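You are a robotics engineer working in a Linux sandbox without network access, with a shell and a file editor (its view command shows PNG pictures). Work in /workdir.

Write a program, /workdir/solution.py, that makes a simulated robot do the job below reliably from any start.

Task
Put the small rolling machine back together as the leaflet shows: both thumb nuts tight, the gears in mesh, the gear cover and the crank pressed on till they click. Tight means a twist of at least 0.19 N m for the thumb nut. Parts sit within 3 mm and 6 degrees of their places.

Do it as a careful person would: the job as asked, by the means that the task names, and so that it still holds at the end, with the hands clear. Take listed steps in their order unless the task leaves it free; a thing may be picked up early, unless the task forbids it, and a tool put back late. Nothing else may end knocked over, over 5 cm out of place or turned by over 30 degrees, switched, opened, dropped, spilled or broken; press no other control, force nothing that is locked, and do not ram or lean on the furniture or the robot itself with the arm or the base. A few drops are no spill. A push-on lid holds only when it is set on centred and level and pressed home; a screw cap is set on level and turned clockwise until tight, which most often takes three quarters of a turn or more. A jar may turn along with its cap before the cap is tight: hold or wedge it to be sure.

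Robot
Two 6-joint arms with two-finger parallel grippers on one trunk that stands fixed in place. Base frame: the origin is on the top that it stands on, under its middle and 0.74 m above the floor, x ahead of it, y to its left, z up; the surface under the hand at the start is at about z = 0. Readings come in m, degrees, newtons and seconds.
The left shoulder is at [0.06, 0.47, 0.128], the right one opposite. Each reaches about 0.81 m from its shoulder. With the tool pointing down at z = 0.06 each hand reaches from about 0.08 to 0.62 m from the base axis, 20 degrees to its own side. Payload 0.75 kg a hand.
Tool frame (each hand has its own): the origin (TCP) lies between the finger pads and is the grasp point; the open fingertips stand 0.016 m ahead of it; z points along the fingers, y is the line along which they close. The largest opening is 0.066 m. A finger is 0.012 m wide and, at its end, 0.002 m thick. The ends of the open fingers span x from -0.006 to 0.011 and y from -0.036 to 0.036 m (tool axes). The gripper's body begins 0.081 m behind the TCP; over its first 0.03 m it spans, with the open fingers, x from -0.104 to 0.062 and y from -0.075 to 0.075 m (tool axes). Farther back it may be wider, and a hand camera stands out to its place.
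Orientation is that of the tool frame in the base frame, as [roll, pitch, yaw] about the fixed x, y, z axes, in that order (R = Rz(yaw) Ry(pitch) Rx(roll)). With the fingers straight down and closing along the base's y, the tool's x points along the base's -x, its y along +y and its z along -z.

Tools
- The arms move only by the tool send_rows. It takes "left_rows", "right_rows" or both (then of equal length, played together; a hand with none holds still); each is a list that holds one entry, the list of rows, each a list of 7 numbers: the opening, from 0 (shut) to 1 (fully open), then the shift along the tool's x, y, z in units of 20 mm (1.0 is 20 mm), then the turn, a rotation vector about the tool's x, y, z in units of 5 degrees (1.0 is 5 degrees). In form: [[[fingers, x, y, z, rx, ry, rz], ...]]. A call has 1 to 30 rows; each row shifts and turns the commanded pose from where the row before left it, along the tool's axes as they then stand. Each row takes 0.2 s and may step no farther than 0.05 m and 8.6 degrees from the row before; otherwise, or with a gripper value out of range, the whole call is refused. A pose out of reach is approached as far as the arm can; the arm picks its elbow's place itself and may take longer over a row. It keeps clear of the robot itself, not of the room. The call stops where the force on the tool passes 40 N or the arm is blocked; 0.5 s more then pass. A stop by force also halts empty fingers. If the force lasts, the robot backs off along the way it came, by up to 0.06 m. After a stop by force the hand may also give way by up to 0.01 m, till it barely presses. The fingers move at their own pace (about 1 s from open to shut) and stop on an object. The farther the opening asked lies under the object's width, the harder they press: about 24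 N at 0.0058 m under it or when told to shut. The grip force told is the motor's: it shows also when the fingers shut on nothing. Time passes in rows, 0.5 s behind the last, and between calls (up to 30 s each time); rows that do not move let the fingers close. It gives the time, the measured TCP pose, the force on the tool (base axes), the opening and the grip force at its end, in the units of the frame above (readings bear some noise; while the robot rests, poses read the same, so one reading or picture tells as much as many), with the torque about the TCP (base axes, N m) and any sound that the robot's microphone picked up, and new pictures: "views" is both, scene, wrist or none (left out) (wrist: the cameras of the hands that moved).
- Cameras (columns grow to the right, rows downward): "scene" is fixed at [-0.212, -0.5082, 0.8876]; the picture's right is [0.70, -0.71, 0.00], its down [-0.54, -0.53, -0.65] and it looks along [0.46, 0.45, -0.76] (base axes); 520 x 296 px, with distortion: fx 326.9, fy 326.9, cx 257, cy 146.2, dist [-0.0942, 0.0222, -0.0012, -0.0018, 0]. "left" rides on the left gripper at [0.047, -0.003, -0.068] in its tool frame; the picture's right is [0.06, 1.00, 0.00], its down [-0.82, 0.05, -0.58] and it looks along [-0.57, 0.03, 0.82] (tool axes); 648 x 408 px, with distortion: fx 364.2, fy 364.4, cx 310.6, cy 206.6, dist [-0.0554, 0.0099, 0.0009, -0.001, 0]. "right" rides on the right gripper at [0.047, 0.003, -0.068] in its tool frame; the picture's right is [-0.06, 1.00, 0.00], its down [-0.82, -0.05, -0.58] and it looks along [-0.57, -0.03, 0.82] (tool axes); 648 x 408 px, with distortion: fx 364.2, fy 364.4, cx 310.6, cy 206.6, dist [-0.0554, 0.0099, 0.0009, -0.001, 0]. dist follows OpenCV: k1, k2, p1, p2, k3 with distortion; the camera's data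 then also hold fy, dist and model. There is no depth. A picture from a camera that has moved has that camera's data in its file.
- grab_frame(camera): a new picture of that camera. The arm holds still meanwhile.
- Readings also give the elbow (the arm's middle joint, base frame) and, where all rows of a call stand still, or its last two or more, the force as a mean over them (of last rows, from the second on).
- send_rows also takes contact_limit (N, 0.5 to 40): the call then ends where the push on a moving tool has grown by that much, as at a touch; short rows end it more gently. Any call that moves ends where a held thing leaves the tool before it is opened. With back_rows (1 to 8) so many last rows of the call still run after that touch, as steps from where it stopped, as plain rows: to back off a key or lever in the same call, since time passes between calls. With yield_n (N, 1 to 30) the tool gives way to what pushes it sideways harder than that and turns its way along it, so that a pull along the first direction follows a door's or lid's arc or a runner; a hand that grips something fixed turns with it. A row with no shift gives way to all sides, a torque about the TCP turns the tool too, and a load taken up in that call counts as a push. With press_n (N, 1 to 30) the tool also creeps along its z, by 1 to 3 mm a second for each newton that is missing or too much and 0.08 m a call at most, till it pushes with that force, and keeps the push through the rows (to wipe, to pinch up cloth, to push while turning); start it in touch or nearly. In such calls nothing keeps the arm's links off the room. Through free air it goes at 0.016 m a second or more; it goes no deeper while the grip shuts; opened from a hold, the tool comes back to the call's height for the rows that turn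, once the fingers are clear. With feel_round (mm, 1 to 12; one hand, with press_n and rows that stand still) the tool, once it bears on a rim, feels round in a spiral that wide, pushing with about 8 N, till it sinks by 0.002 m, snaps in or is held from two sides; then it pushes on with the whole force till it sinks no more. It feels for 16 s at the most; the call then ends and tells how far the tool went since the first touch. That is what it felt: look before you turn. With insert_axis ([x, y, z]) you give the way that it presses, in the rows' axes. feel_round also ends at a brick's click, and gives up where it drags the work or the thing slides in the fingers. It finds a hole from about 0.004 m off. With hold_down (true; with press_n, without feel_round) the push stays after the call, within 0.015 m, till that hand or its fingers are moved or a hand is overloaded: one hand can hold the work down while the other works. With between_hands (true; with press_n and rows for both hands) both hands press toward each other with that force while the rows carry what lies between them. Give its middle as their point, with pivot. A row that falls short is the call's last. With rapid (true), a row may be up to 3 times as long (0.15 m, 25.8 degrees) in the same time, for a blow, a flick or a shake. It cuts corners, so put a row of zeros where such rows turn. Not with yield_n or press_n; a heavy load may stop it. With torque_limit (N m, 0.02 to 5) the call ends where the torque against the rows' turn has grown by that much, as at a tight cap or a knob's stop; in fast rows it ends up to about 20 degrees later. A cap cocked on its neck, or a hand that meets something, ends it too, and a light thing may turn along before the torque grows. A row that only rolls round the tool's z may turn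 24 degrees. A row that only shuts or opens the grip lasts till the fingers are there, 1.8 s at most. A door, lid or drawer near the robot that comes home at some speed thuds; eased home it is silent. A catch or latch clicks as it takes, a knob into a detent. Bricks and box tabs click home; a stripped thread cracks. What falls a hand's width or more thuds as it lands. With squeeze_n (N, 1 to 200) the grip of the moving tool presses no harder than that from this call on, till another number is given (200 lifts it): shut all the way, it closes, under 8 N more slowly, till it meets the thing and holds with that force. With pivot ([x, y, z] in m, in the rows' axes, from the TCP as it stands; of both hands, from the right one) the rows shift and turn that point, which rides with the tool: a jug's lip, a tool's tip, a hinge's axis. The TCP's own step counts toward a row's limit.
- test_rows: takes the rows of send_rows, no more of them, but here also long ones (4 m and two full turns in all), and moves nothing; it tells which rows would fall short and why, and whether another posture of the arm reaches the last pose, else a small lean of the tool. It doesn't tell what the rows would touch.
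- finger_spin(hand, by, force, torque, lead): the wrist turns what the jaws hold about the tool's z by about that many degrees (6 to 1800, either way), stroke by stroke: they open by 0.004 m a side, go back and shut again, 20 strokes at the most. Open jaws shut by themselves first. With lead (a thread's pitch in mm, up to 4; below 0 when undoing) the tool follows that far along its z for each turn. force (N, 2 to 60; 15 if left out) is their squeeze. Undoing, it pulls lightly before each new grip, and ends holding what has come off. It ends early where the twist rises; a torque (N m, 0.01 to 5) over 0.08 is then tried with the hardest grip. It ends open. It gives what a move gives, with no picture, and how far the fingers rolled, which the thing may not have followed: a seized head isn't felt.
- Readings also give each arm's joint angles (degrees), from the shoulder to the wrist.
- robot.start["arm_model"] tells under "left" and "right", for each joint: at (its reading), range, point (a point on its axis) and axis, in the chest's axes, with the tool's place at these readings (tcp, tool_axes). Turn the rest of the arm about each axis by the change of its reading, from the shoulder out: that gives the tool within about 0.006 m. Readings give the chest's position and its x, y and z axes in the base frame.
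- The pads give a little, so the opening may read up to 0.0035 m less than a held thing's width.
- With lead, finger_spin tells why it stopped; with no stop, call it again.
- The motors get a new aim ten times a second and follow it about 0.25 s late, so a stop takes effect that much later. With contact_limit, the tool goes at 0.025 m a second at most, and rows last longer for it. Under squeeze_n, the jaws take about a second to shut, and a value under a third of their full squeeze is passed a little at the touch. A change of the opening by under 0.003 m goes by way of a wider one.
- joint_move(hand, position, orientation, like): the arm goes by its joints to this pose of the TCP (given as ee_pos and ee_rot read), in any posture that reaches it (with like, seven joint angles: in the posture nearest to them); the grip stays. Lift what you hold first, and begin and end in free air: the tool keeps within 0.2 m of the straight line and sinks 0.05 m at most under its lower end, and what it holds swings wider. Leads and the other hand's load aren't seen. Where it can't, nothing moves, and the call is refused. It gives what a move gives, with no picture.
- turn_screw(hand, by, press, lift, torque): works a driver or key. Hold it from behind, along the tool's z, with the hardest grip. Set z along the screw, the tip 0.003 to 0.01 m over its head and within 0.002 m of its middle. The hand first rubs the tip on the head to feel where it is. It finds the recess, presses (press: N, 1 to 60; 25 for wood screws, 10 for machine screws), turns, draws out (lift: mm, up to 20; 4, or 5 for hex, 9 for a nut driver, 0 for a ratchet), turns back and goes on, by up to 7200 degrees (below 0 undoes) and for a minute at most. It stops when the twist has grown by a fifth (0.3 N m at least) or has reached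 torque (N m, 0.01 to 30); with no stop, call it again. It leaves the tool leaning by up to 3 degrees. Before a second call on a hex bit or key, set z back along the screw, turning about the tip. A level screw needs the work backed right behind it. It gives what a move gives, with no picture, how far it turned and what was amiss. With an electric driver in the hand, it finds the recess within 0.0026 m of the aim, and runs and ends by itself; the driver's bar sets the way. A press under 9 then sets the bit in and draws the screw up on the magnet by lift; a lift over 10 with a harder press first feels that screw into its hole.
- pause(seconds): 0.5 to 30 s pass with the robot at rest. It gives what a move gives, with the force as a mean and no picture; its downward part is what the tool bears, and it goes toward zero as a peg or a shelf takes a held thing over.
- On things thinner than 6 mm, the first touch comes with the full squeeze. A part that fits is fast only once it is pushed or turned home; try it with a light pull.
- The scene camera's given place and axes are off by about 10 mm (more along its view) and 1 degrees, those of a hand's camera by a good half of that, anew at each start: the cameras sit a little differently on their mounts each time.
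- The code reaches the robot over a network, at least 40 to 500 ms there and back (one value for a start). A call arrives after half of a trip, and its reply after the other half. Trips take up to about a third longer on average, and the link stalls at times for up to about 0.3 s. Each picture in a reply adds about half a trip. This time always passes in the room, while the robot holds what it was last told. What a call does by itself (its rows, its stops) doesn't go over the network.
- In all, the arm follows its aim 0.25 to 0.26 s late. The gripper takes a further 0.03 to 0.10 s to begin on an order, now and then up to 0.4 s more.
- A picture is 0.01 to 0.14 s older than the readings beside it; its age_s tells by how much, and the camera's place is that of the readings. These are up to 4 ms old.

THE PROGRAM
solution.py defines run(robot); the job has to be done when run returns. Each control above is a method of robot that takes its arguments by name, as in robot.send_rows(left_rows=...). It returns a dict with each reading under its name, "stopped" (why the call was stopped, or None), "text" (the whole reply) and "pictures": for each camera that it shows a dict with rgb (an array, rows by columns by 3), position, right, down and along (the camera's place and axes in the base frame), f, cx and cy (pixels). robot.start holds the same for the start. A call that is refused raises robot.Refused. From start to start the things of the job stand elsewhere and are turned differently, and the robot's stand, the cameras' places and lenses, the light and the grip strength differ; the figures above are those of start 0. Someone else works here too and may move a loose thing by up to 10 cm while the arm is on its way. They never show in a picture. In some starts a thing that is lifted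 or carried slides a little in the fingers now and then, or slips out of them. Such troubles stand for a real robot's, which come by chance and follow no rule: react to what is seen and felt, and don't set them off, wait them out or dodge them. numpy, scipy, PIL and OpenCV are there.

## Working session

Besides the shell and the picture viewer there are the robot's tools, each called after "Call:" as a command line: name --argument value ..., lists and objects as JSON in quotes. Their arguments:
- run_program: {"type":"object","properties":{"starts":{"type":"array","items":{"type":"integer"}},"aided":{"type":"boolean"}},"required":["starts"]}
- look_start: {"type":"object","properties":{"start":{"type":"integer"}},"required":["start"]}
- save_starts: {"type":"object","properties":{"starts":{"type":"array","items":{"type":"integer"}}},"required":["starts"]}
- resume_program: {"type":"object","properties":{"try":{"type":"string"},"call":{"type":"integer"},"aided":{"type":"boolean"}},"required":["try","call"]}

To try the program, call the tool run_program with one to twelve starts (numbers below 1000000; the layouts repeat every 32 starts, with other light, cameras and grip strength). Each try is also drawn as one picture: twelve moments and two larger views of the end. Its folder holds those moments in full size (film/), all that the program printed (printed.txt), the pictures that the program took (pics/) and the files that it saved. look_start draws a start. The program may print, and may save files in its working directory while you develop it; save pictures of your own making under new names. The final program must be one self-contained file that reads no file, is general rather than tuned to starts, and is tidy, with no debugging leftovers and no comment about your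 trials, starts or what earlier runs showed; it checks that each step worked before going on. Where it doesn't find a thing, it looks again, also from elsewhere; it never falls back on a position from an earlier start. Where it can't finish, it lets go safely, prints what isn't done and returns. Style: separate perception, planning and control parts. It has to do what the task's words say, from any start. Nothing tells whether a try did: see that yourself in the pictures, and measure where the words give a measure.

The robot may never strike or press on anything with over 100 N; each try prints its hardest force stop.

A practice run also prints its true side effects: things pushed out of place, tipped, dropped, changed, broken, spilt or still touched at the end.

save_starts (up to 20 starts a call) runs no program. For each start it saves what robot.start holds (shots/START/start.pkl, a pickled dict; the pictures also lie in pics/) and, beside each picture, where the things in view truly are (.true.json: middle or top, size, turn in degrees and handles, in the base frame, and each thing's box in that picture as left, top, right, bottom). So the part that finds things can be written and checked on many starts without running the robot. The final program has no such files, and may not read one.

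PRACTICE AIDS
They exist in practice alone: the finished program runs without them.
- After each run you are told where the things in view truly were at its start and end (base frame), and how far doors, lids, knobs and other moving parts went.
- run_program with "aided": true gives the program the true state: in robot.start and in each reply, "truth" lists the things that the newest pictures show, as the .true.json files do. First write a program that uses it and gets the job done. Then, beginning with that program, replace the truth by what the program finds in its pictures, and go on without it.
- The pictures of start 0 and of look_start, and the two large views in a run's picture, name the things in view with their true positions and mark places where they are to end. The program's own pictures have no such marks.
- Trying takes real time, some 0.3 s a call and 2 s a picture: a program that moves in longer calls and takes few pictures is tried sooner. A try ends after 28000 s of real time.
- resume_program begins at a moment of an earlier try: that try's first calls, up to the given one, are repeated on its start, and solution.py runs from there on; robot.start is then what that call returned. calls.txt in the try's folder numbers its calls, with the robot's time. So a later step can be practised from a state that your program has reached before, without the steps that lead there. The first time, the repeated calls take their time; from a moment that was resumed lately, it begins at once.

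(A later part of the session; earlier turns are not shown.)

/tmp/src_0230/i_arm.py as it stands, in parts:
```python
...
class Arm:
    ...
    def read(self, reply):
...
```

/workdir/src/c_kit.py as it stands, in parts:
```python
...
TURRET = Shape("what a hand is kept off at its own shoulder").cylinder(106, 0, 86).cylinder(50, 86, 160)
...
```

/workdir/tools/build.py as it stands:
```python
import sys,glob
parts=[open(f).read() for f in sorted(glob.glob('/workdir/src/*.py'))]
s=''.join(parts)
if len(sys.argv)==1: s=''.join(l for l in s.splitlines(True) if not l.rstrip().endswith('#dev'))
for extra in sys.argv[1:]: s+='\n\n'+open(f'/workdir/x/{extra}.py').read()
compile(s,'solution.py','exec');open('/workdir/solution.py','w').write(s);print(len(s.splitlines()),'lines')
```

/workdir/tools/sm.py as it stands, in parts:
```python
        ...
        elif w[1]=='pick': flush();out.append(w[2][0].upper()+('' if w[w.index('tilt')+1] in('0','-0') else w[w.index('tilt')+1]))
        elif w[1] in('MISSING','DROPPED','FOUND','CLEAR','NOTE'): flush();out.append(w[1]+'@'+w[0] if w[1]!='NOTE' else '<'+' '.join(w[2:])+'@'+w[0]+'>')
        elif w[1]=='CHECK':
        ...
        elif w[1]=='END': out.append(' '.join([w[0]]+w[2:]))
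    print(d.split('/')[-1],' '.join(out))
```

```bash
cd /workdir
python - <<'E'
s=open('/workdir/tools/sm.py').read()
s=s.replace("elif w[1] in('MISSING'","elif w[1]=='put': out.append('put'+w[w.index('lean')+1])\n        elif w[1]=='EXAMINED': out.append('ex'+re.findall(r'\\d\\.\\d\\d',l)[0])\n        elif w[1] in('FORCED','MISSING'")
s=s.replace("    print(d.split","    out=[o for i,o in enumerate(out) if not(i and o[:5]=='#reac' and out[i-1][:5]=='#reac')]\n    print(d.split")
open('/workdir/tools/sm.py','w').write(s)
E
python tools/build.py pk dev e10
```

```text
2953 lines
```

Call:
run_program --starts '[26,27,28,29,30,31,25,15]' --aided true

```text
start 26: the program ran to its end; ended at 1776 s after 805 calls; force stops 0; side effects: none; picture: runs/050_start26/film.png
truly, at the start (base frame, m): end housing middle [0.107, 0.258, 0.078], turned -113.0 degrees; long roller middle [0.293, 0.348, 0.093], turned -70.0 degrees; short roller middle [0.314, 0.291, 0.085], turned -70.0 degrees; side plate middle [0.299, 0.052, 0.015], turned -96.0 degrees; blue wiper middle [0.227, 0.324, 0.066], turned -70.0 degrees; spacer tube middle [0.334, 0.235, 0.075], turned -70.0 degrees; nylon bush middle [0.201, -0.182, 0.007], turned -24.0 degrees; brass gear middle [0.385, 0.05, 0.005], turned -38.0 degrees; blue wiper middle [0.248, 0.267, 0.066], turned -70.0 degrees; spacer tube middle [0.268, 0.211, 0.075], turned -70.0 degrees; nylon bush middle [0.454, -0.183, 0.007], turned -159.0 degrees; brass gear middle [0.153, -0.133, 0.005], turned 51.0 degrees; thumb nut middle [0.426, -0.254, 0.009], turned -134.0 degrees; thumb nut middle [0.189, 0.085, 0.009], turned -85.0 degrees; gear cover middle [0.18, -0.013, 0.013], turned -41.0 degrees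; crank middle [0.454, 0.071, 0.018], turned -64.0 degrees
truly, at the end (base frame, m): end housing middle [0.107, 0.263, 0.078], turned -115.0 degrees; long roller middle [0.101, 0.252, 0.099], turned -129.0 degrees; short roller middle [0.112, 0.275, 0.091], turned -160.0 degrees; side plate middle [0.107, 0.264, 0.139], turned -115.0 degrees; blue wiper middle [0.093, 0.234, 0.074], turned -115.0 degrees; spacer tube middle [0.13, 0.312, 0.081], turned -155.0 degrees; blue wiper middle [0.12, 0.293, 0.074], turned 65.0 degrees; spacer tube middle [0.083, 0.215, 0.081], turned -128.0 degrees; thumb nut middle [0.13, 0.312, 0.15], turned -43.0 degrees; thumb nut middle [0.084, 0.214, 0.15], turned -157.0 degrees; gear cover middle [0.107, 0.264, 0.155], turned -116.0 degrees; crank middle [0.087, 0.222, 0.187], turned -115.0 degrees; clear barrel middle [0.34, -0.46, 0.056], turned -90.0 degrees; knurled head middle [0.33, -0.38, 0.011], turned -90.0 degrees; seal ring middle [0.24, -0.405, 0.004], turned -90.0 degrees; teal end cap middle [0.32, -0.315, 0.008], turned 90.0 degrees

start 27: the program ran to its end; ended at 1413 s after 806 calls; force stops 0; side effects: none; picture: runs/050_start27/film.png
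truly, at the start (base frame, m): end housing middle [0.121, 0.18, 0.078], turned 166.0 degrees; long roller middle [0.352, 0.344, 0.093], turned -61.0 degrees; short roller middle [0.381, 0.291, 0.085], turned -61.0 degrees; side plate middle [0.435, -0.019, 0.015], turned -83.0 degrees; blue wiper middle [0.291, 0.31, 0.066], turned -61.0 degrees; spacer tube middle [0.41, 0.238, 0.075], turned -61.0 degrees; nylon bush middle [0.382, 0.114, 0.007], turned 69.0 degrees; brass gear middle [0.332, -0.048, 0.005], turned -28.0 degrees; blue wiper middle [0.319, 0.258, 0.066], turned -61.0 degrees; spacer tube middle [0.348, 0.205, 0.075], turned -61.0 degrees; nylon bush middle [0.361, -0.111, 0.007], turned -145.0 degrees; brass gear middle [0.076, -0.182, 0.005], turned 46.0 degrees; thumb nut middle [0.454, -0.151, 0.009], turned 147.0 degrees; thumb nut middle [0.272, 0.017, 0.009], turned -67.0 degrees; gear cover middle [0.341, -0.218, 0.013], turned -48.0 degrees; crank middle [0.456, 0.096, 0.018], turned -161.0 degrees
truly, at the end (base frame, m): end housing middle [0.123, 0.188, 0.078], turned 166.0 degrees; long roller middle [0.11, 0.192, 0.099], turned -89.0 degrees; short roller middle [0.135, 0.185, 0.091], turned -43.0 degrees; side plate middle [0.123, 0.188, 0.139], turned 166.0 degrees; blue wiper middle [0.092, 0.195, 0.074], turned 166.0 degrees; spacer tube middle [0.07, 0.201, 0.081], turned -60.0 degrees; blue wiper middle [0.154, 0.181, 0.074], turned -14.0 degrees; spacer tube middle [0.175, 0.175, 0.081], turned -29.0 degrees; thumb nut middle [0.175, 0.175, 0.15], turned -10.0 degrees; thumb nut middle [0.071, 0.201, 0.15], turned -88.0 degrees; gear cover middle [0.123, 0.188, 0.155], turned 166.0 degrees; crank middle [0.078, 0.2, 0.187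], turned 166.0 degrees; clear barrel middle [0.34, -0.46, 0.056], turned -90.0 degrees; knurled head middle [0.33, -0.38, 0.011], turned -90.0 degrees; brass die middle [0.24, -0.47, 0.006], turned -90.0 degrees; seal ring middle [0.24, -0.405, 0.004], turned -90.0 degrees

start 28: the program ran to its end; ended at 1573 s after 836 calls; force stops 0; side effects: none; picture: runs/050_start28/film.png
truly, at the start (base frame, m): end housing middle [0.248, 0.122, 0.078], turned -97.0 degrees; short roller middle [0.39, 0.331, 0.085], turned -89.0 degrees; side plate middle [0.347, -0.035, 0.015], turned -125.0 degrees; blue wiper middle [0.319, 0.391, 0.066], turned -89.0 degrees; spacer tube middle [0.391, 0.271, 0.075], turned -89.0 degrees; nylon bush middle [0.162, 0.193, 0.007], turned 125.0 degrees; brass gear middle [0.212, -0.161, 0.005], turned 119.0 degrees; blue wiper middle [0.32, 0.331, 0.066], turned -89.0 degrees; spacer tube middle [0.321, 0.271, 0.075], turned -89.0 degrees; nylon bush middle [0.242, 0.222, 0.007], turned 58.0 degrees; brass gear middle [0.155, 0.074, 0.005], turned -53.0 degrees; thumb nut middle [0.379, -0.207, 0.009], turned -79.0 degrees; thumb nut middle [0.164, -0.006, 0.009], turned -173.0 degrees; gear cover middle [0.184, -0.284, 0.013], turned 129.0 degrees; crank middle [0.379, 0.063, 0.018], turned 2.0 degrees; pine rest middle [0.347, -0.035, 0.006], turned -125.0 degrees
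truly, at the end (base frame, m): end housing middle [0.242, 0.125, 0.078], turned -101.0 degrees; long roller middle [0.24, 0.111, 0.099], turned -147.0 degrees; short roller middle [0.245, 0.137, 0.091], turned -162.0 degrees; side plate middle [0.243, 0.125, 0.139], turned -101.0 degrees; blue wiper middle [0.237, 0.093, 0.074], turned -101.0 degrees; spacer tube middle [0.232, 0.072, 0.081], turned -162.0 degrees; blue wiper middle [0.249, 0.156, 0.074], turned -101.0 degrees; spacer tube middle [0.253, 0.178, 0.081], turned -145.0 degrees; thumb nut middle [0.253, 0.178, 0.15], turned -91.0 degrees; thumb nut middle [0.232, 0.072, 0.15], turned 160.0 degrees; gear cover middle [0.243, 0.125, 0.155], turned -102.0 degrees; crank middle [0.234, 0.079, 0.187], turned -100.0 degrees; clear barrel middle [0.29, -0.51, 0.056], turned -90.0 degrees; knurled head middle [0.28, -0.43, 0.011], turned -90.0 degrees; teal end cap middle [0.27, -0.365, 0.008], turned 90.0 degrees; pine parts block middle [0.352, 0.332, 0.02], turned -90.0 degrees

start 29: the program ran to its end; ended at 1563 s after 799 calls; force stops 0; side effects: none; picture: runs/050_start29/film.png
truly, at the start (base frame, m): end housing middle [0.32, 0.119, 0.078], turned 65.0 degrees; long roller middle [0.295, 0.391, 0.093], turned -89.0 degrees; short roller middle [0.296, 0.331, 0.085], turned -89.0 degrees; side plate middle [0.397, -0.112, 0.015], turned -60.0 degrees; blue wiper middle [0.225, 0.39, 0.066], turned -89.0 degrees; spacer tube middle [0.297, 0.271, 0.075], turned -89.0 degrees; nylon bush middle [0.44, 0.203, 0.007], turned -72.0 degrees; brass gear middle [0.215, -0.106, 0.005], turned -56.0 degrees; blue wiper middle [0.226, 0.33, 0.066], turned -89.0 degrees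; spacer tube middle [0.227, 0.27, 0.075], turned -89.0 degrees; nylon bush middle [0.172, -0.159, 0.007], turned -36.0 degrees; brass gear middle [0.256, -0.038, 0.005], turned -97.0 degrees; thumb nut middle [0.22, 0.167, 0.009], turned -99.0 degrees; thumb nut middle [0.201, -0.046, 0.009], turned -158.0 degrees; gear cover middle [0.4, -0.274, 0.013], turned 96.0 degrees; crank middle [0.146, 0.127, 0.018], turned 170.0 degrees
truly, at the end (base frame, m): end housing middle [0.316, 0.121, 0.078], turned 62.0 degrees; long roller middle [0.323, 0.133, 0.099], turned -149.0 degrees; short roller middle [0.31, 0.109, 0.091], turned -178.0 degrees; side plate middle [0.316, 0.121, 0.139], turned 62.0 degrees; blue wiper middle [0.301, 0.093, 0.074], turned 62.0 degrees; spacer tube middle [0.291, 0.073, 0.081], turned -159.0 degrees; blue wiper middle [0.331, 0.149, 0.074], turned 62.0 degrees; spacer tube middle [0.341, 0.169, 0.081], turned -145.0 degrees; thumb nut middle [0.342, 0.168, 0.15], turned -59.0 degrees; thumb nut middle [0.291, 0.073, 0.15], turned 177.0 degrees; gear cover middle [0.316, 0.121, 0.155], turned -118.0 degrees; crank middle [0.338, 0.162, 0.187], turned 62.0 degrees; clear barrel middle [0.29, -0.51, 0.056], turned -90.0 degrees; knurled head middle [0.28, -0.43, 0.011], turned -90.0 degrees; teal end cap middle [0.27, -0.365, 0.008], turned 90.0 degrees; pine parts block middle [0.258, 0.333, 0.02], turned -89.0 degrees

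start 30: the program ran to its end; ended at 1681 s after 855 calls; force stops 0; side effects: none; picture: runs/050_start30/film.png
truly, at the start (base frame, m): end housing middle [0.122, 0.146, 0.078], turned 6.0 degrees; long roller middle [0.251, 0.412, 0.093], turned -97.0 degrees; short roller middle [0.244, 0.352, 0.085], turned -97.0 degrees; side plate middle [0.313, -0.024, 0.015], turned -77.0 degrees; blue wiper middle [0.182, 0.42, 0.066], turned -97.0 degrees; spacer tube middle [0.237, 0.293, 0.075], turned -97.0 degrees; brass gear middle [0.31, 0.143, 0.005], turned 10.0 degrees; blue wiper middle [0.175, 0.36, 0.066], turned -97.0 degrees; spacer tube middle [0.168, 0.301, 0.075], turned -97.0 degrees; nylon bush middle [0.143, -0.079, 0.007], turned -110.0 degrees; brass gear middle [0.071, -0.196, 0.005], turned -179.0 degrees; thumb nut middle [0.183, -0.228, 0.009], turned 27.0 degrees; thumb nut middle [0.094, -0.009, 0.009], turned 68.0 degrees; gear cover middle [0.187, 0.019, 0.013], turned -111.0 degrees; crank middle [0.25, 0.516, 0.018], turned -89.0 degrees; extruder leaflet middle [0.514, -0.6, 0.133], turned -90.0 degrees
truly, at the end (base frame, m): end housing middle [0.121, 0.148, 0.078], turned 8.0 degrees; long roller middle [0.134, 0.15, 0.099], turned -116.0 degrees; short roller middle [0.108, 0.147, 0.091], turned -54.0 degrees; side plate middle [0.121, 0.149, 0.139], turned 7.0 degrees; blue wiper middle [0.089, 0.144, 0.074], turned 9.0 degrees; spacer tube middle [0.174, 0.156, 0.081], turned -37.0 degrees; blue wiper middle [0.153, 0.153, 0.074], turned 8.0 degrees; spacer tube middle [0.067, 0.142, 0.081], turned 171.0 degrees; thumb nut middle [0.068, 0.141, 0.15], turned -63.0 degrees; thumb nut middle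 [0.175, 0.156, 0.15], turned -2.0 degrees; gear cover middle [0.121, 0.149, 0.155], turned 8.0 degrees; crank middle [0.166, 0.155, 0.187], turned 8.0 degrees; clear barrel middle [0.24, -0.46, 0.056], turned -90.0 degrees; knurled head middle [0.23, -0.38, 0.011], turned -90.0 degrees; pine parts block middle [0.208, 0.357, 0.02], turned -97.0 degrees; teal end cap middle [0.22, -0.315, 0.008], turned 90.0 degrees

start 31: the program ran to its end; ended at 1566 s after 871 calls; force stops 0; side effects: none; picture: runs/050_start31/film.png
truly, at the start (base frame, m): end housing middle [0.144, 0.088, 0.078], turned 3.0 degrees; long roller middle [0.265, 0.37, 0.093], turned -90.0 degrees; short roller middle [0.265, 0.31, 0.085], turned -90.0 degrees; side plate middle [0.314, -0.059, 0.015], turned -67.0 degrees; blue wiper middle [0.195, 0.37, 0.066], turned -90.0 degrees; spacer tube middle [0.265, 0.25, 0.075], turned -90.0 degrees; brass gear middle [0.262, 0.059, 0.005], turned -179.0 degrees; blue wiper middle [0.195, 0.31, 0.066], turned -90.0 degrees; spacer tube middle [0.195, 0.25, 0.075], turned -90.0 degrees; nylon bush middle [0.337, -0.206, 0.007], turned 122.0 degrees; brass gear middle [-0.023, -0.156, 0.005], turned -18.0 degrees; thumb nut middle [0.142, -0.004, 0.009], turned 99.0 degrees; thumb nut middle [0.31, 0.131, 0.009], turned 110.0 degrees; gear cover middle [0.161, -0.158, 0.013], turned 169.0 degrees; crank middle [0.365, 0.393, 0.018], turned 35.0 degrees; clear barrel middle [0.24, -0.51, 0.056], turned -90.0 degrees
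truly, at the end (base frame, m): end housing middle [0.144, 0.088, 0.078], turned 4.0 degrees; long roller middle [0.158, 0.089, 0.099], turned -117.0 degrees; short roller middle [0.132, 0.088, 0.091], turned -59.0 degrees; side plate middle [0.144, 0.089, 0.139], turned 4.0 degrees; blue wiper middle [0.177, 0.091, 0.074], turned -175.0 degrees; spacer tube middle [0.091, 0.085, 0.081], turned -39.0 degrees; blue wiper middle [0.112, 0.086, 0.074], turned -176.0 degrees; spacer tube middle [0.198, 0.092, 0.081], turned -44.0 degrees; thumb nut middle [0.198, 0.092, 0.15], turned 108.0 degrees; thumb nut middle [0.091, 0.084, 0.15], turned -79.0 degrees; gear cover middle [0.144, 0.089, 0.155], turned -176.0 degrees; crank middle [0.191, 0.091, 0.187], turned 4.0 degrees; clear barrel middle [0.24, -0.51, 0.056], turned -90.0 degrees; knurled head middle [0.23, -0.43, 0.011], turned -90.0 degrees; teal end cap middle [0.22, -0.365, 0.008], turned 90.0 degrees; pine parts block middle [0.227, 0.313, 0.02], turned -90.0 degrees

start 25: the program ran to its end; ended at 1704 s after 872 calls; force stops 0; side effects: none; picture: runs/050_start25/film.png
truly, at the start (base frame, m): end housing middle [0.3, 0.112, 0.078], turned -76.0 degrees; long roller middle [0.326, 0.371, 0.093], turned -85.0 degrees; short roller middle [0.331, 0.311, 0.085], turned -85.0 degrees; side plate middle [0.357, -0.122, 0.015], turned -79.0 degrees; blue wiper middle [0.256, 0.365, 0.066], turned -85.0 degrees; spacer tube middle [0.336, 0.251, 0.075], turned -85.0 degrees; nylon bush middle [0.177, -0.206, 0.007], turned -14.0 degrees; brass gear middle [0.184, 0.086, 0.005], turned -113.0 degrees; blue wiper middle [0.261, 0.305, 0.066], turned -85.0 degrees; spacer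 tube middle [0.267, 0.245, 0.075], turned -85.0 degrees; nylon bush middle [0.39, 0.153, 0.007], turned -51.0 degrees; brass gear middle [0.258, 0.004, 0.005], turned 151.0 degrees; thumb nut middle [0.16, 0.158, 0.009], turned -44.0 degrees; thumb nut middle [0.207, 0.001, 0.009], turned -73.0 degrees; gear cover middle [0.206, -0.114, 0.013], turned 144.0 degrees; crank middle [0.233, 0.455, 0.018], turned 133.0 degrees
truly, at the end (base frame, m): end housing middle [0.296, 0.115, 0.078], turned -79.0 degrees; long roller middle [0.298, 0.102, 0.099], turned -141.0 degrees; short roller middle [0.293, 0.128, 0.091], turned -141.0 degrees; side plate middle [0.296, 0.115, 0.139], turned -79.0 degrees; blue wiper middle [0.301, 0.083, 0.074], turned -79.0 degrees; spacer tube middle [0.306, 0.062, 0.081], turned -123.0 degrees; blue wiper middle [0.289, 0.146, 0.074], turned -79.0 degrees; spacer tube middle [0.286, 0.168, 0.081], turned -112.0 degrees; thumb nut middle [0.306, 0.062, 0.15], turned -95.0 degrees; thumb nut middle [0.286, 0.168, 0.15], turned -96.0 degrees; gear cover middle [0.296, 0.115, 0.155], turned 101.0 degrees; crank middle [0.304, 0.069, 0.187], turned -80.0 degrees; clear barrel middle [0.29, -0.51, 0.056], turned -90.0 degrees; knurled head middle [0.28, -0.43, 0.011], turned -90.0 degrees; teal end cap middle [0.27, -0.365, 0.008], turned 90.0 degrees; pine parts block middle [0.294, 0.309, 0.02], turned -85.0 degrees

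start 15: the program ran to its end; ended at 1495 s after 851 calls; force stops 0; side effects: none; picture: runs/050_start15/film.png
truly, at the start (base frame, m): end housing middle [0.111, 0.175, 0.078], turned -152.0 degrees; long roller middle [0.381, 0.298, 0.093], turned -87.0 degrees; short roller middle [0.384, 0.238, 0.085], turned -87.0 degrees; side plate middle [0.302, -0.094, 0.015], turned -85.0 degrees; blue wiper middle [0.311, 0.295, 0.066], turned -87.0 degrees; spacer tube middle [0.387, 0.178, 0.075], turned -87.0 degrees; nylon bush middle [0.285, 0.099, 0.007], turned -2.0 degrees; brass gear middle [0.125, -0.1, 0.005], turned 8.0 degrees; blue wiper middle [0.314, 0.235, 0.066], turned -87.0 degrees; spacer tube middle [0.317, 0.175, 0.075], turned -87.0 degrees; nylon bush middle [0.058, -0.103, 0.007], turned 118.0 degrees; brass gear middle [0.385, 0.021, 0.005], turned -26.0 degrees; thumb nut middle [0.086, -0.206, 0.009], turned -40.0 degrees; thumb nut middle [0.22, 0.143, 0.009], turned 79.0 degrees; gear cover middle [0.294, -0.287, 0.013], turned -17.0 degrees; crank middle [0.238, 0.386, 0.018], turned 40.0 degrees
truly, at the end (base frame, m): end housing middle [0.108, 0.182, 0.078], turned -154.0 degrees; long roller middle [0.096, 0.177, 0.099], turned 160.0 degrees; short roller middle [0.12, 0.188, 0.091], turned 130.0 degrees; side plate middle [0.108, 0.183, 0.139], turned 26.0 degrees; blue wiper middle [0.079, 0.168, 0.074], turned -154.0 degrees; spacer tube middle [0.06, 0.159, 0.081], turned 164.0 degrees; blue wiper middle [0.137, 0.197, 0.074], turned 26.0 degrees; spacer tube middle [0.157, 0.206, 0.081], turned 174.0 degrees; thumb nut middle [0.157, 0.206, 0.15], turned -121.0 degrees; thumb nut middle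 [0.06, 0.159, 0.15], turned -5.0 degrees; gear cover middle [0.108, 0.183, 0.155], turned -154.0 degrees; crank middle [0.067, 0.162, 0.187], turned -153.0 degrees; clear barrel middle [0.29, -0.51, 0.056], turned -90.0 degrees; knurled head middle [0.28, -0.43, 0.011], turned -90.0 degrees; teal end cap middle [0.27, -0.365, 0.008], turned 90.0 degrees; white piston middle [0.19, -0.39, 0.008], turned -90.0 degrees
```

```bash
cd /workdir && ls && wc -l src/*.py && python tools/sm.py 050 | cut -c1-220 | head -150
```

```text
pics
runs
shots
solution.py
src
start0
tools
v
x
   202 src/a_base.py
   220 src/b_shapes.py
   224 src/c_kit.py
   335 src/d_vision.py
   357 src/e_scan.py
    27 src/f_bench.py
   209 src/g_plan.py
   253 src/h_grasp.py
   184 src/i_arm.py
   265 src/j_crew.py
   181 src/k_fetch.py
   250 src/l_fit.py
   144 src/m_job.py
  2851 total
050_start15 |0 L |1 L |2 L9 chk(0.89,3.2) chk(0.90,4.2) |3 L9 chk(0.90,3.3) |4 L |5 L p156:2 |6 L-9 L9 p140:4 |7 L9 chk(0.00,0.0) |8 L9 p142:2 |9 L chk(0.90,-2.5) s10 |10 R9 put0 L9 chk(0.87,-1.8) s10 |11 L |12 L |13 R9 
050_start25 |0 L p26:2 |1 L |2 L9 p26:2 |3 L-9 chk(0.68,1.7) |4 L |5 L |6 R put0 L9 |7 L9 MISSING@370 ex0.93 FOUND@380 L9 |8 L-36 R put0 L18 |9 L chk(0.83,-1.6) s10 |10 L chk(0.87,-2.2) s10 |11 L |12 L9 |13 L-9 |14 L chk
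050_start26 |0 L |1 L-2 |2 L9 |3 L41 p26:2 chk(0.59,-0.8) |4 L |5 L9 |6 L |7 L30 |8 R9 put0 L30 |9 L s12 |10 R9 put0 L9 chk(0.84,-2.2) s15 |11 L |12 L9 |13 L-1 |14 L |15 => done 805 clock 1776 wall 1908 cpu 76 MB 408
050_start27 |0 L |1 L-2 |2 L9 |3 L9 chk(0.70,2.9) chk(0.70,3.0) |4 L chk(1.00,-1.9) |5 L |6 L18 p140:2 |7 L9 |8 L30 |9 MISSING@386 ex0.91 FOUND@397 L chk(0.92,-2.0) s10 |10 R9 put0 L chk(0.92,-2.4) s10 |11 L-9 |12 L-24 |
050_start28 |0 L |1 L |2 L9 p26:5 |3 L-9 |4 L |5 L |6 L p140:2 chk(0.98,2.6) chk(1.00,2.3) chk(0.98,2.3) |7 L9 chk(0.59,-5.6) |8 L30 |9 MISSING@411 ex0.90 FOUND@422 L chk(0.84,-2.0) s10 |10 R18 put0 L9 p156:2 chk(0.86,-2
050_start29 |0 L p26:2 |1 L |2 L18 |3 L9 |4 L |5 L |6 R put0 L |7 L18 |8 L-18 |9 L chk(0.81,-2.3) s10 |10 L s11 |11 L |12 L-9 |13 R9 put0 L9 |14 L |15 => done 799 clock 1563 wall 1822 cpu 64 MB 414
050_start30 |0 L |1 L |2 L18 chk(0.94,3.4) chk(0.64,6.3) <nudge left [36.79 -9.78 77.61] [ 1. -2.6 -0.6]@175> <nudge left [36.76 -9.77 77.72] [-0.1 -0.2 0.8]@176> |3 L9 p26:9 chk(0.81,2.7) chk(0.80,2.8) |4 L chk(0.89,-2.
050_start31 |0 L |1 L |2 L18 chk(0.71,2.1) |3 L18 p26:8 chk(0.98,-2.7) chk(0.98,-2.2) |4 L9 chk(0.95,-1.5) |5 L chk(0.96,-2.2) |6 L |7 L9 |8 R-24 |9 L #stop@421 DROPPED@421 ex0.74 FOUND@434 L9 chk(0.94,-2.5) s10 |10 L-48
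```

```bash
cd /workdir; cat tools/build.py
```

```text
import sys,glob
parts=[open(f).read() for f in sorted(glob.glob('/workdir/src/*.py'))]
s=''.join(parts)
if len(sys.argv)==1: s=''.join(l for l in s.splitlines(True) if not l.rstrip().endswith('#dev'))
for extra in sys.argv[1:]: s+='\n\n'+open(f'/workdir/x/{extra}.py').read()
compile(s,'solution.py','exec');open('/workdir/solution.py','w').write(s);print(len(s.splitlines()),'lines')
```

```bash
cd /workdir && python tools/sm.py 050 | cut -c200-520; cat tools/sm.py; cat x/dev.py x/e10.py x/pk.py
```

```text
0 |11 L |12 L |13 R9 put0 L9 |14 L18 |15 chk(0.90,1.7) => done 851 clock 1495 wall 1738 cpu 69 MB 401
 L9 |13 L-9 |14 L chk(0.69,1.9) |15 => done 872 clock 1704 wall 1831 cpu 92 MB 428
908 cpu 76 MB 408
10 |11 L-9 |12 L-24 |13 R18 put0 L9 |14 L9 |15 => done 806 clock 1413 wall 1654 cpu 88 MB 409
L9 p156:2 chk(0.86,-2.3) s10 |11 L18 |12 L-24 #stop@710 DROPPED@710 ex0.96 FOUND@724 L-24 |13 R17 put0 L18 |14 L-1 |15 => done 836 clock 1573 wall 1823 cpu 92 MB 456

.8) |4 L chk(0.89,-2.5) |5 L9 |6 L p140:2 |7 L9 |8 L9 |9 L24 chk(0.92,-2.3) s10 |10 R9 put0 L9 chk(0.94,-2.3) s10 |11 L #stop@719 DROPPED@719 ex0.95 FOUND@732 L |12 L-24 |13 L |14 L |15 => done 855 clock 1681 wall 1906 cpu 90 MB 405
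94,-2.5) s10 |10 L-48 put90 L30 p156:2 chk(0.88,-2.6) s16 |11 L9 |12 R-18 |13 R9 put0 L18 |14 L |15 => done 871 clock 1566 wall 1853 cpu 110 MB 407
# compact summary of runs: sm.py 034
import re,sys,glob
for d in sorted(glob.glob('/workdir/runs/%s*'%sys.argv[1])):
    out=[];pe={};st=0
    for l in open(d+'/log.txt'):
        w=l.split()
        if len(w)<2: continue
        def flush():
            global st
            if pe: out.append('p'+','.join('%s:%d'%kv for kv in pe.items() if kv[1]>1)) if max(pe.values())>1 else None;pe.clear()
            if st: out.append('s%d'%st);st=0
        if w[1]=='STATE' and w[2]=='step': flush();out.append('|'+w[3])
        elif w[1]=='PECK': pe[w[2]]=pe.get(w[2],0)+1
        elif w[1]=='stroke' and w[2]!='plans': st+=1
        elif w[1]=='pick': flush();out.append(w[2][0].upper()+('' if w[w.index('tilt')+1] in('0','-0') else w[w.index('tilt')+1]))
        elif w[1]=='put': out.append('put'+w[w.index('lean')+1])
        elif w[1]=='EXAMINED': out.append('ex'+re.findall(r'\d\.\d\d',l)[0])
        elif w[1] in('FORCED','MISSING','DROPPED','FOUND','CLEAR','NOTE'): flush();out.append(w[1]+'@'+w[0] if w[1]!='NOTE' else '<'+' '.join(w[2:])+'@'+w[0]+'>')
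        elif w[1]=='CHECK':
            n=[float(x) for x in re.findall(r'-?\d+\.\d*',l)]
            if n[0]<.6 or abs(n[3])>1.5: flush();out.append('chk(%.2f,%.1f)'%(n[0],n[3]))
        elif w[1]=='#' and ('stopped' in l or 'leant' in l or 'thud' in l or 'reach' in l) and 'torque grew' not in l: flush();out.append('#'+('thud' if 'thud' in l else 'leant' if 'leant' in l else 'reach' if 'reach' in l else 'stop')+'@'+w[0])
        elif w[1]=='RESULT': flush();out.append('=> '+' '.join(w[2:])[:200])
        elif w[1]=='END': out.append(' '.join([w[0]]+w[2:]))
    out=[o for i,o in enumerate(out) if not(i and o[:5]=='#reac' and out[i-1][:5]=='#reac')]
    print(d.split('/')[-1],' '.join(out))
import time,os,traceback
cv2.setNumThreads(1)
np.set_printoptions(precision=2,suppress=True,linewidth=220)
LOGF=open('log.txt','w');T0=time.time();TAP=[None];SHOTS=[];VERB=[0]
def say(*a): print(TAP[0].n if TAP[0] else 0,*a,file=LOGF,flush=True)
class Tap:
    def __init__(s,robot): s.r=robot;s.start=robot.start;s.Refused=robot.Refused;s.n=0;s.truth=list(robot.start.get('truth',[]));TAP[0]=s;s.clock=0
    def __getattr__(s,k):
        f=getattr(s.r,k)
        def g(**kw):
            d=f(**kw);s.n+=1;s.clock=d.get('clock',s.clock)
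            if d.get('truth'): s.truth=d['truth']
            extra=[l for l in d['text'].split('\n') if not l.startswith(('clock','left_','right_','chest','left joints','right joints','stops so far','hardest press'))]
            if extra: say('   #',k,' | '.join(extra)[:400])
            return d
        return g
def six(D): return np.r_[D[:3,3]/MM,rotvec(D[:3,:3])/DEG]
_send=Arm.send
def send(s,aims,*a,**k):
    q0=s.q;c0=s.aim;r=_send(s,aims,*a,**k)
    if VERB[0]: say('    ',s.side[0],len(aims),'daim',(aims[-1]-c0)/DEG,'dq',(s.q-q0)/DEG,'lead',(s.aim-s.q)/DEG,'p',s.tool[:3,3]/MM,'F',s.force)
    return r
Arm.send=send
_picture=Arm.picture
def picture(s):
    p=_picture(s);d=s.reply['pictures'][s.side];p.shot=dict(i=len(SHOTS),data={k:v for k,v in d.items() if k!='rgb'},jpg=cv2.imencode('.jpg',p.rgb,[1,96,cv2.IMWRITE_JPEG_SAMPLING_FACTOR,cv2.IMWRITE_JPEG_SAMPLING_FACTOR_444])[1],q=s.q,side=s.side,pose=p.pose,tool=s.tool,opening=s.opening,n=s.robot.n,truth=s.robot.truth,fits=[],tag='');SHOTS.append(p.shot);return p
Arm.picture=picture
_locate=locate;QUIET=('sightings','<genexpr>','fit_mount','confirm','resting_fits','<listcomp>')
def locate(p,shape,guess,spread,others=()):
    f=_locate(p,shape,guess,spread,others);who=sys._getframe(1).f_code.co_name
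    if who=='track': return f
    if hasattr(p,'shot') and who not in QUIET:
        p.shot['fits'].append((key(shape),guess,f.pose,spread,[(key(t.shape),t.pose) for t in others]));p.shot['tag']=who
        say('   loc',p.shot['i'],who,key(shape),round(f.support,2),f.count,six(inv(guess)@f.pose).round(1))
    return f
import sys
def keep(obj,name):
    dump((obj,TAP[0].n,TAP[0].truth),f'state_{TAP[0].n}.gz');say('STATE',name,'clock %.0f wall %.0f cpu %.0f'%(TAP[0].clock,time.time()-T0,time.process_time()))
def finish():
    import resource;pickle.dump(SHOTS,open('shots.pkl','wb'));say('END clock %.0f wall %.0f cpu %.0f MB %.0f'%(TAP[0].clock,time.time()-T0,time.process_time(),resource.getrusage(0).ru_maxrss/1024))
def true_pose(t): return upright([*t['centre'][:2],t['foot_top_z'][0]],t['yaw']*DEG)@shift(-.0327*(t['name']=='crank'))
_track=track
def track(p,shape,guess,tight,wide,others=()):
    f=_track(p,shape,guess,tight,wide,others);who=sys._getframe(1).f_code.co_name
    if hasattr(p,'shot'):
        p.shot['fits'].append((key(shape),guess,f.pose,(tight,wide),[(key(t.shape),t.pose) for t in others]));p.shot['tag']=who
        say('   trk',p.shot['i'],who,key(shape),round(f.support,2),f.count,six(inv(guess)@f.pose).round(1))
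    return f
def short_trace():
    e=sys.exc_info();return repr(e[1])+' @ '+' < '.join('%s:%d'%(f.name,f.lineno) for f in traceback.extract_tb(e[2])[::-1])
def run(robot):
    if RESUME:
        job,n,truth=load(RESUME,Tap(robot));TAP[0].n=n
        for a in job.crew.arms: a.read(robot.start)
    else: job=Job(Tap(robot))
    try:
        job.assemble() if RESUME else job.run()
        say('RESULT done')
    except Exception:
        say('RESULT failed at',job.done,short_trace());keep(job,'failed')
    try: job.stand_clear()
    except Exception: say('CLEAR',short_trace())
    finish()
RESUME=None
import pickle,io,types
def _shapes():
    d={v.name:v for v in list(globals().values()) if isinstance(v,Shape)}
    for k in range(len(STEPS)+1): machine_shape(k).key=f'machine{k}';d[f'machine{k}']=machine_shape(k)
    for k in range(len(STEPS)+1):
        for i,t in enumerate(STEPS): machine_shape(k,t).key=f'machine{k}-{i}';d[f'machine{k}-{i}']=machine_shape(k,t)
    return d
SHAPES=_shapes()
def key(sh): return getattr(sh,'key',sh.name)
class Pk(pickle.Pickler):
    def persistent_id(s,o):
        if isinstance(o,Shape): return ('shape',key(o)) if key(o) in SHAPES else ('none',0)
        if isinstance(o,type) and globals().get(o.__name__) is o and o.__module__==Shape.__module__: return ('class',o.__name__)
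        if type(o).__name__=='Tap': return ('robot',0)
        if isinstance(o,Pinch): return ('pinch',[(k.name,i) for k,v in PINCHES.items() for i,p in enumerate(v) if p is o][0])
        if isinstance(o,Step): return ('step',[i for i,t in enumerate(STEPS) if t is o][0])
    def reducer_override(s,o):
        if isinstance(o,Picture): return (object.__new__,(Picture,),{k:(v.astype(np.uint8) if k=='free' else v) for k,v in o.__dict__.items() if k in('size','focal','centre','lens','pose','free','joints')})
        if isinstance(o,Arm): return (object.__new__,(Arm,),o.__dict__|dict(reply={k:v for k,v in o.reply.items() if k!='pictures'}))
        return NotImplemented
def dump(o,path):
    import gzip
    with gzip.open(path,'wb',1) as f: Pk(f).dump(o)
def load(path,robot=None):
    import gzip
    class U(pickle.Unpickler):
        def persistent_load(s,p): return SHAPES[p[1]] if p[0]=='shape' else globals()[p[1]] if p[0]=='class' else robot if p[0]=='robot' else STEPS[p[1]] if p[0]=='step' else PINCHES[SHAPES[p[1][0]]][p[1][1]] if p[0]=='pinch' else None
    o=U(gzip.open(path,'rb')).load()
    if isinstance(o[0],Job):
        o[0].fetcher.failed={a:[] for a in o[0].crew.arms}
        for a in o[0].crew.arms: a.__dict__.setdefault('latched',False)
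    return o
```

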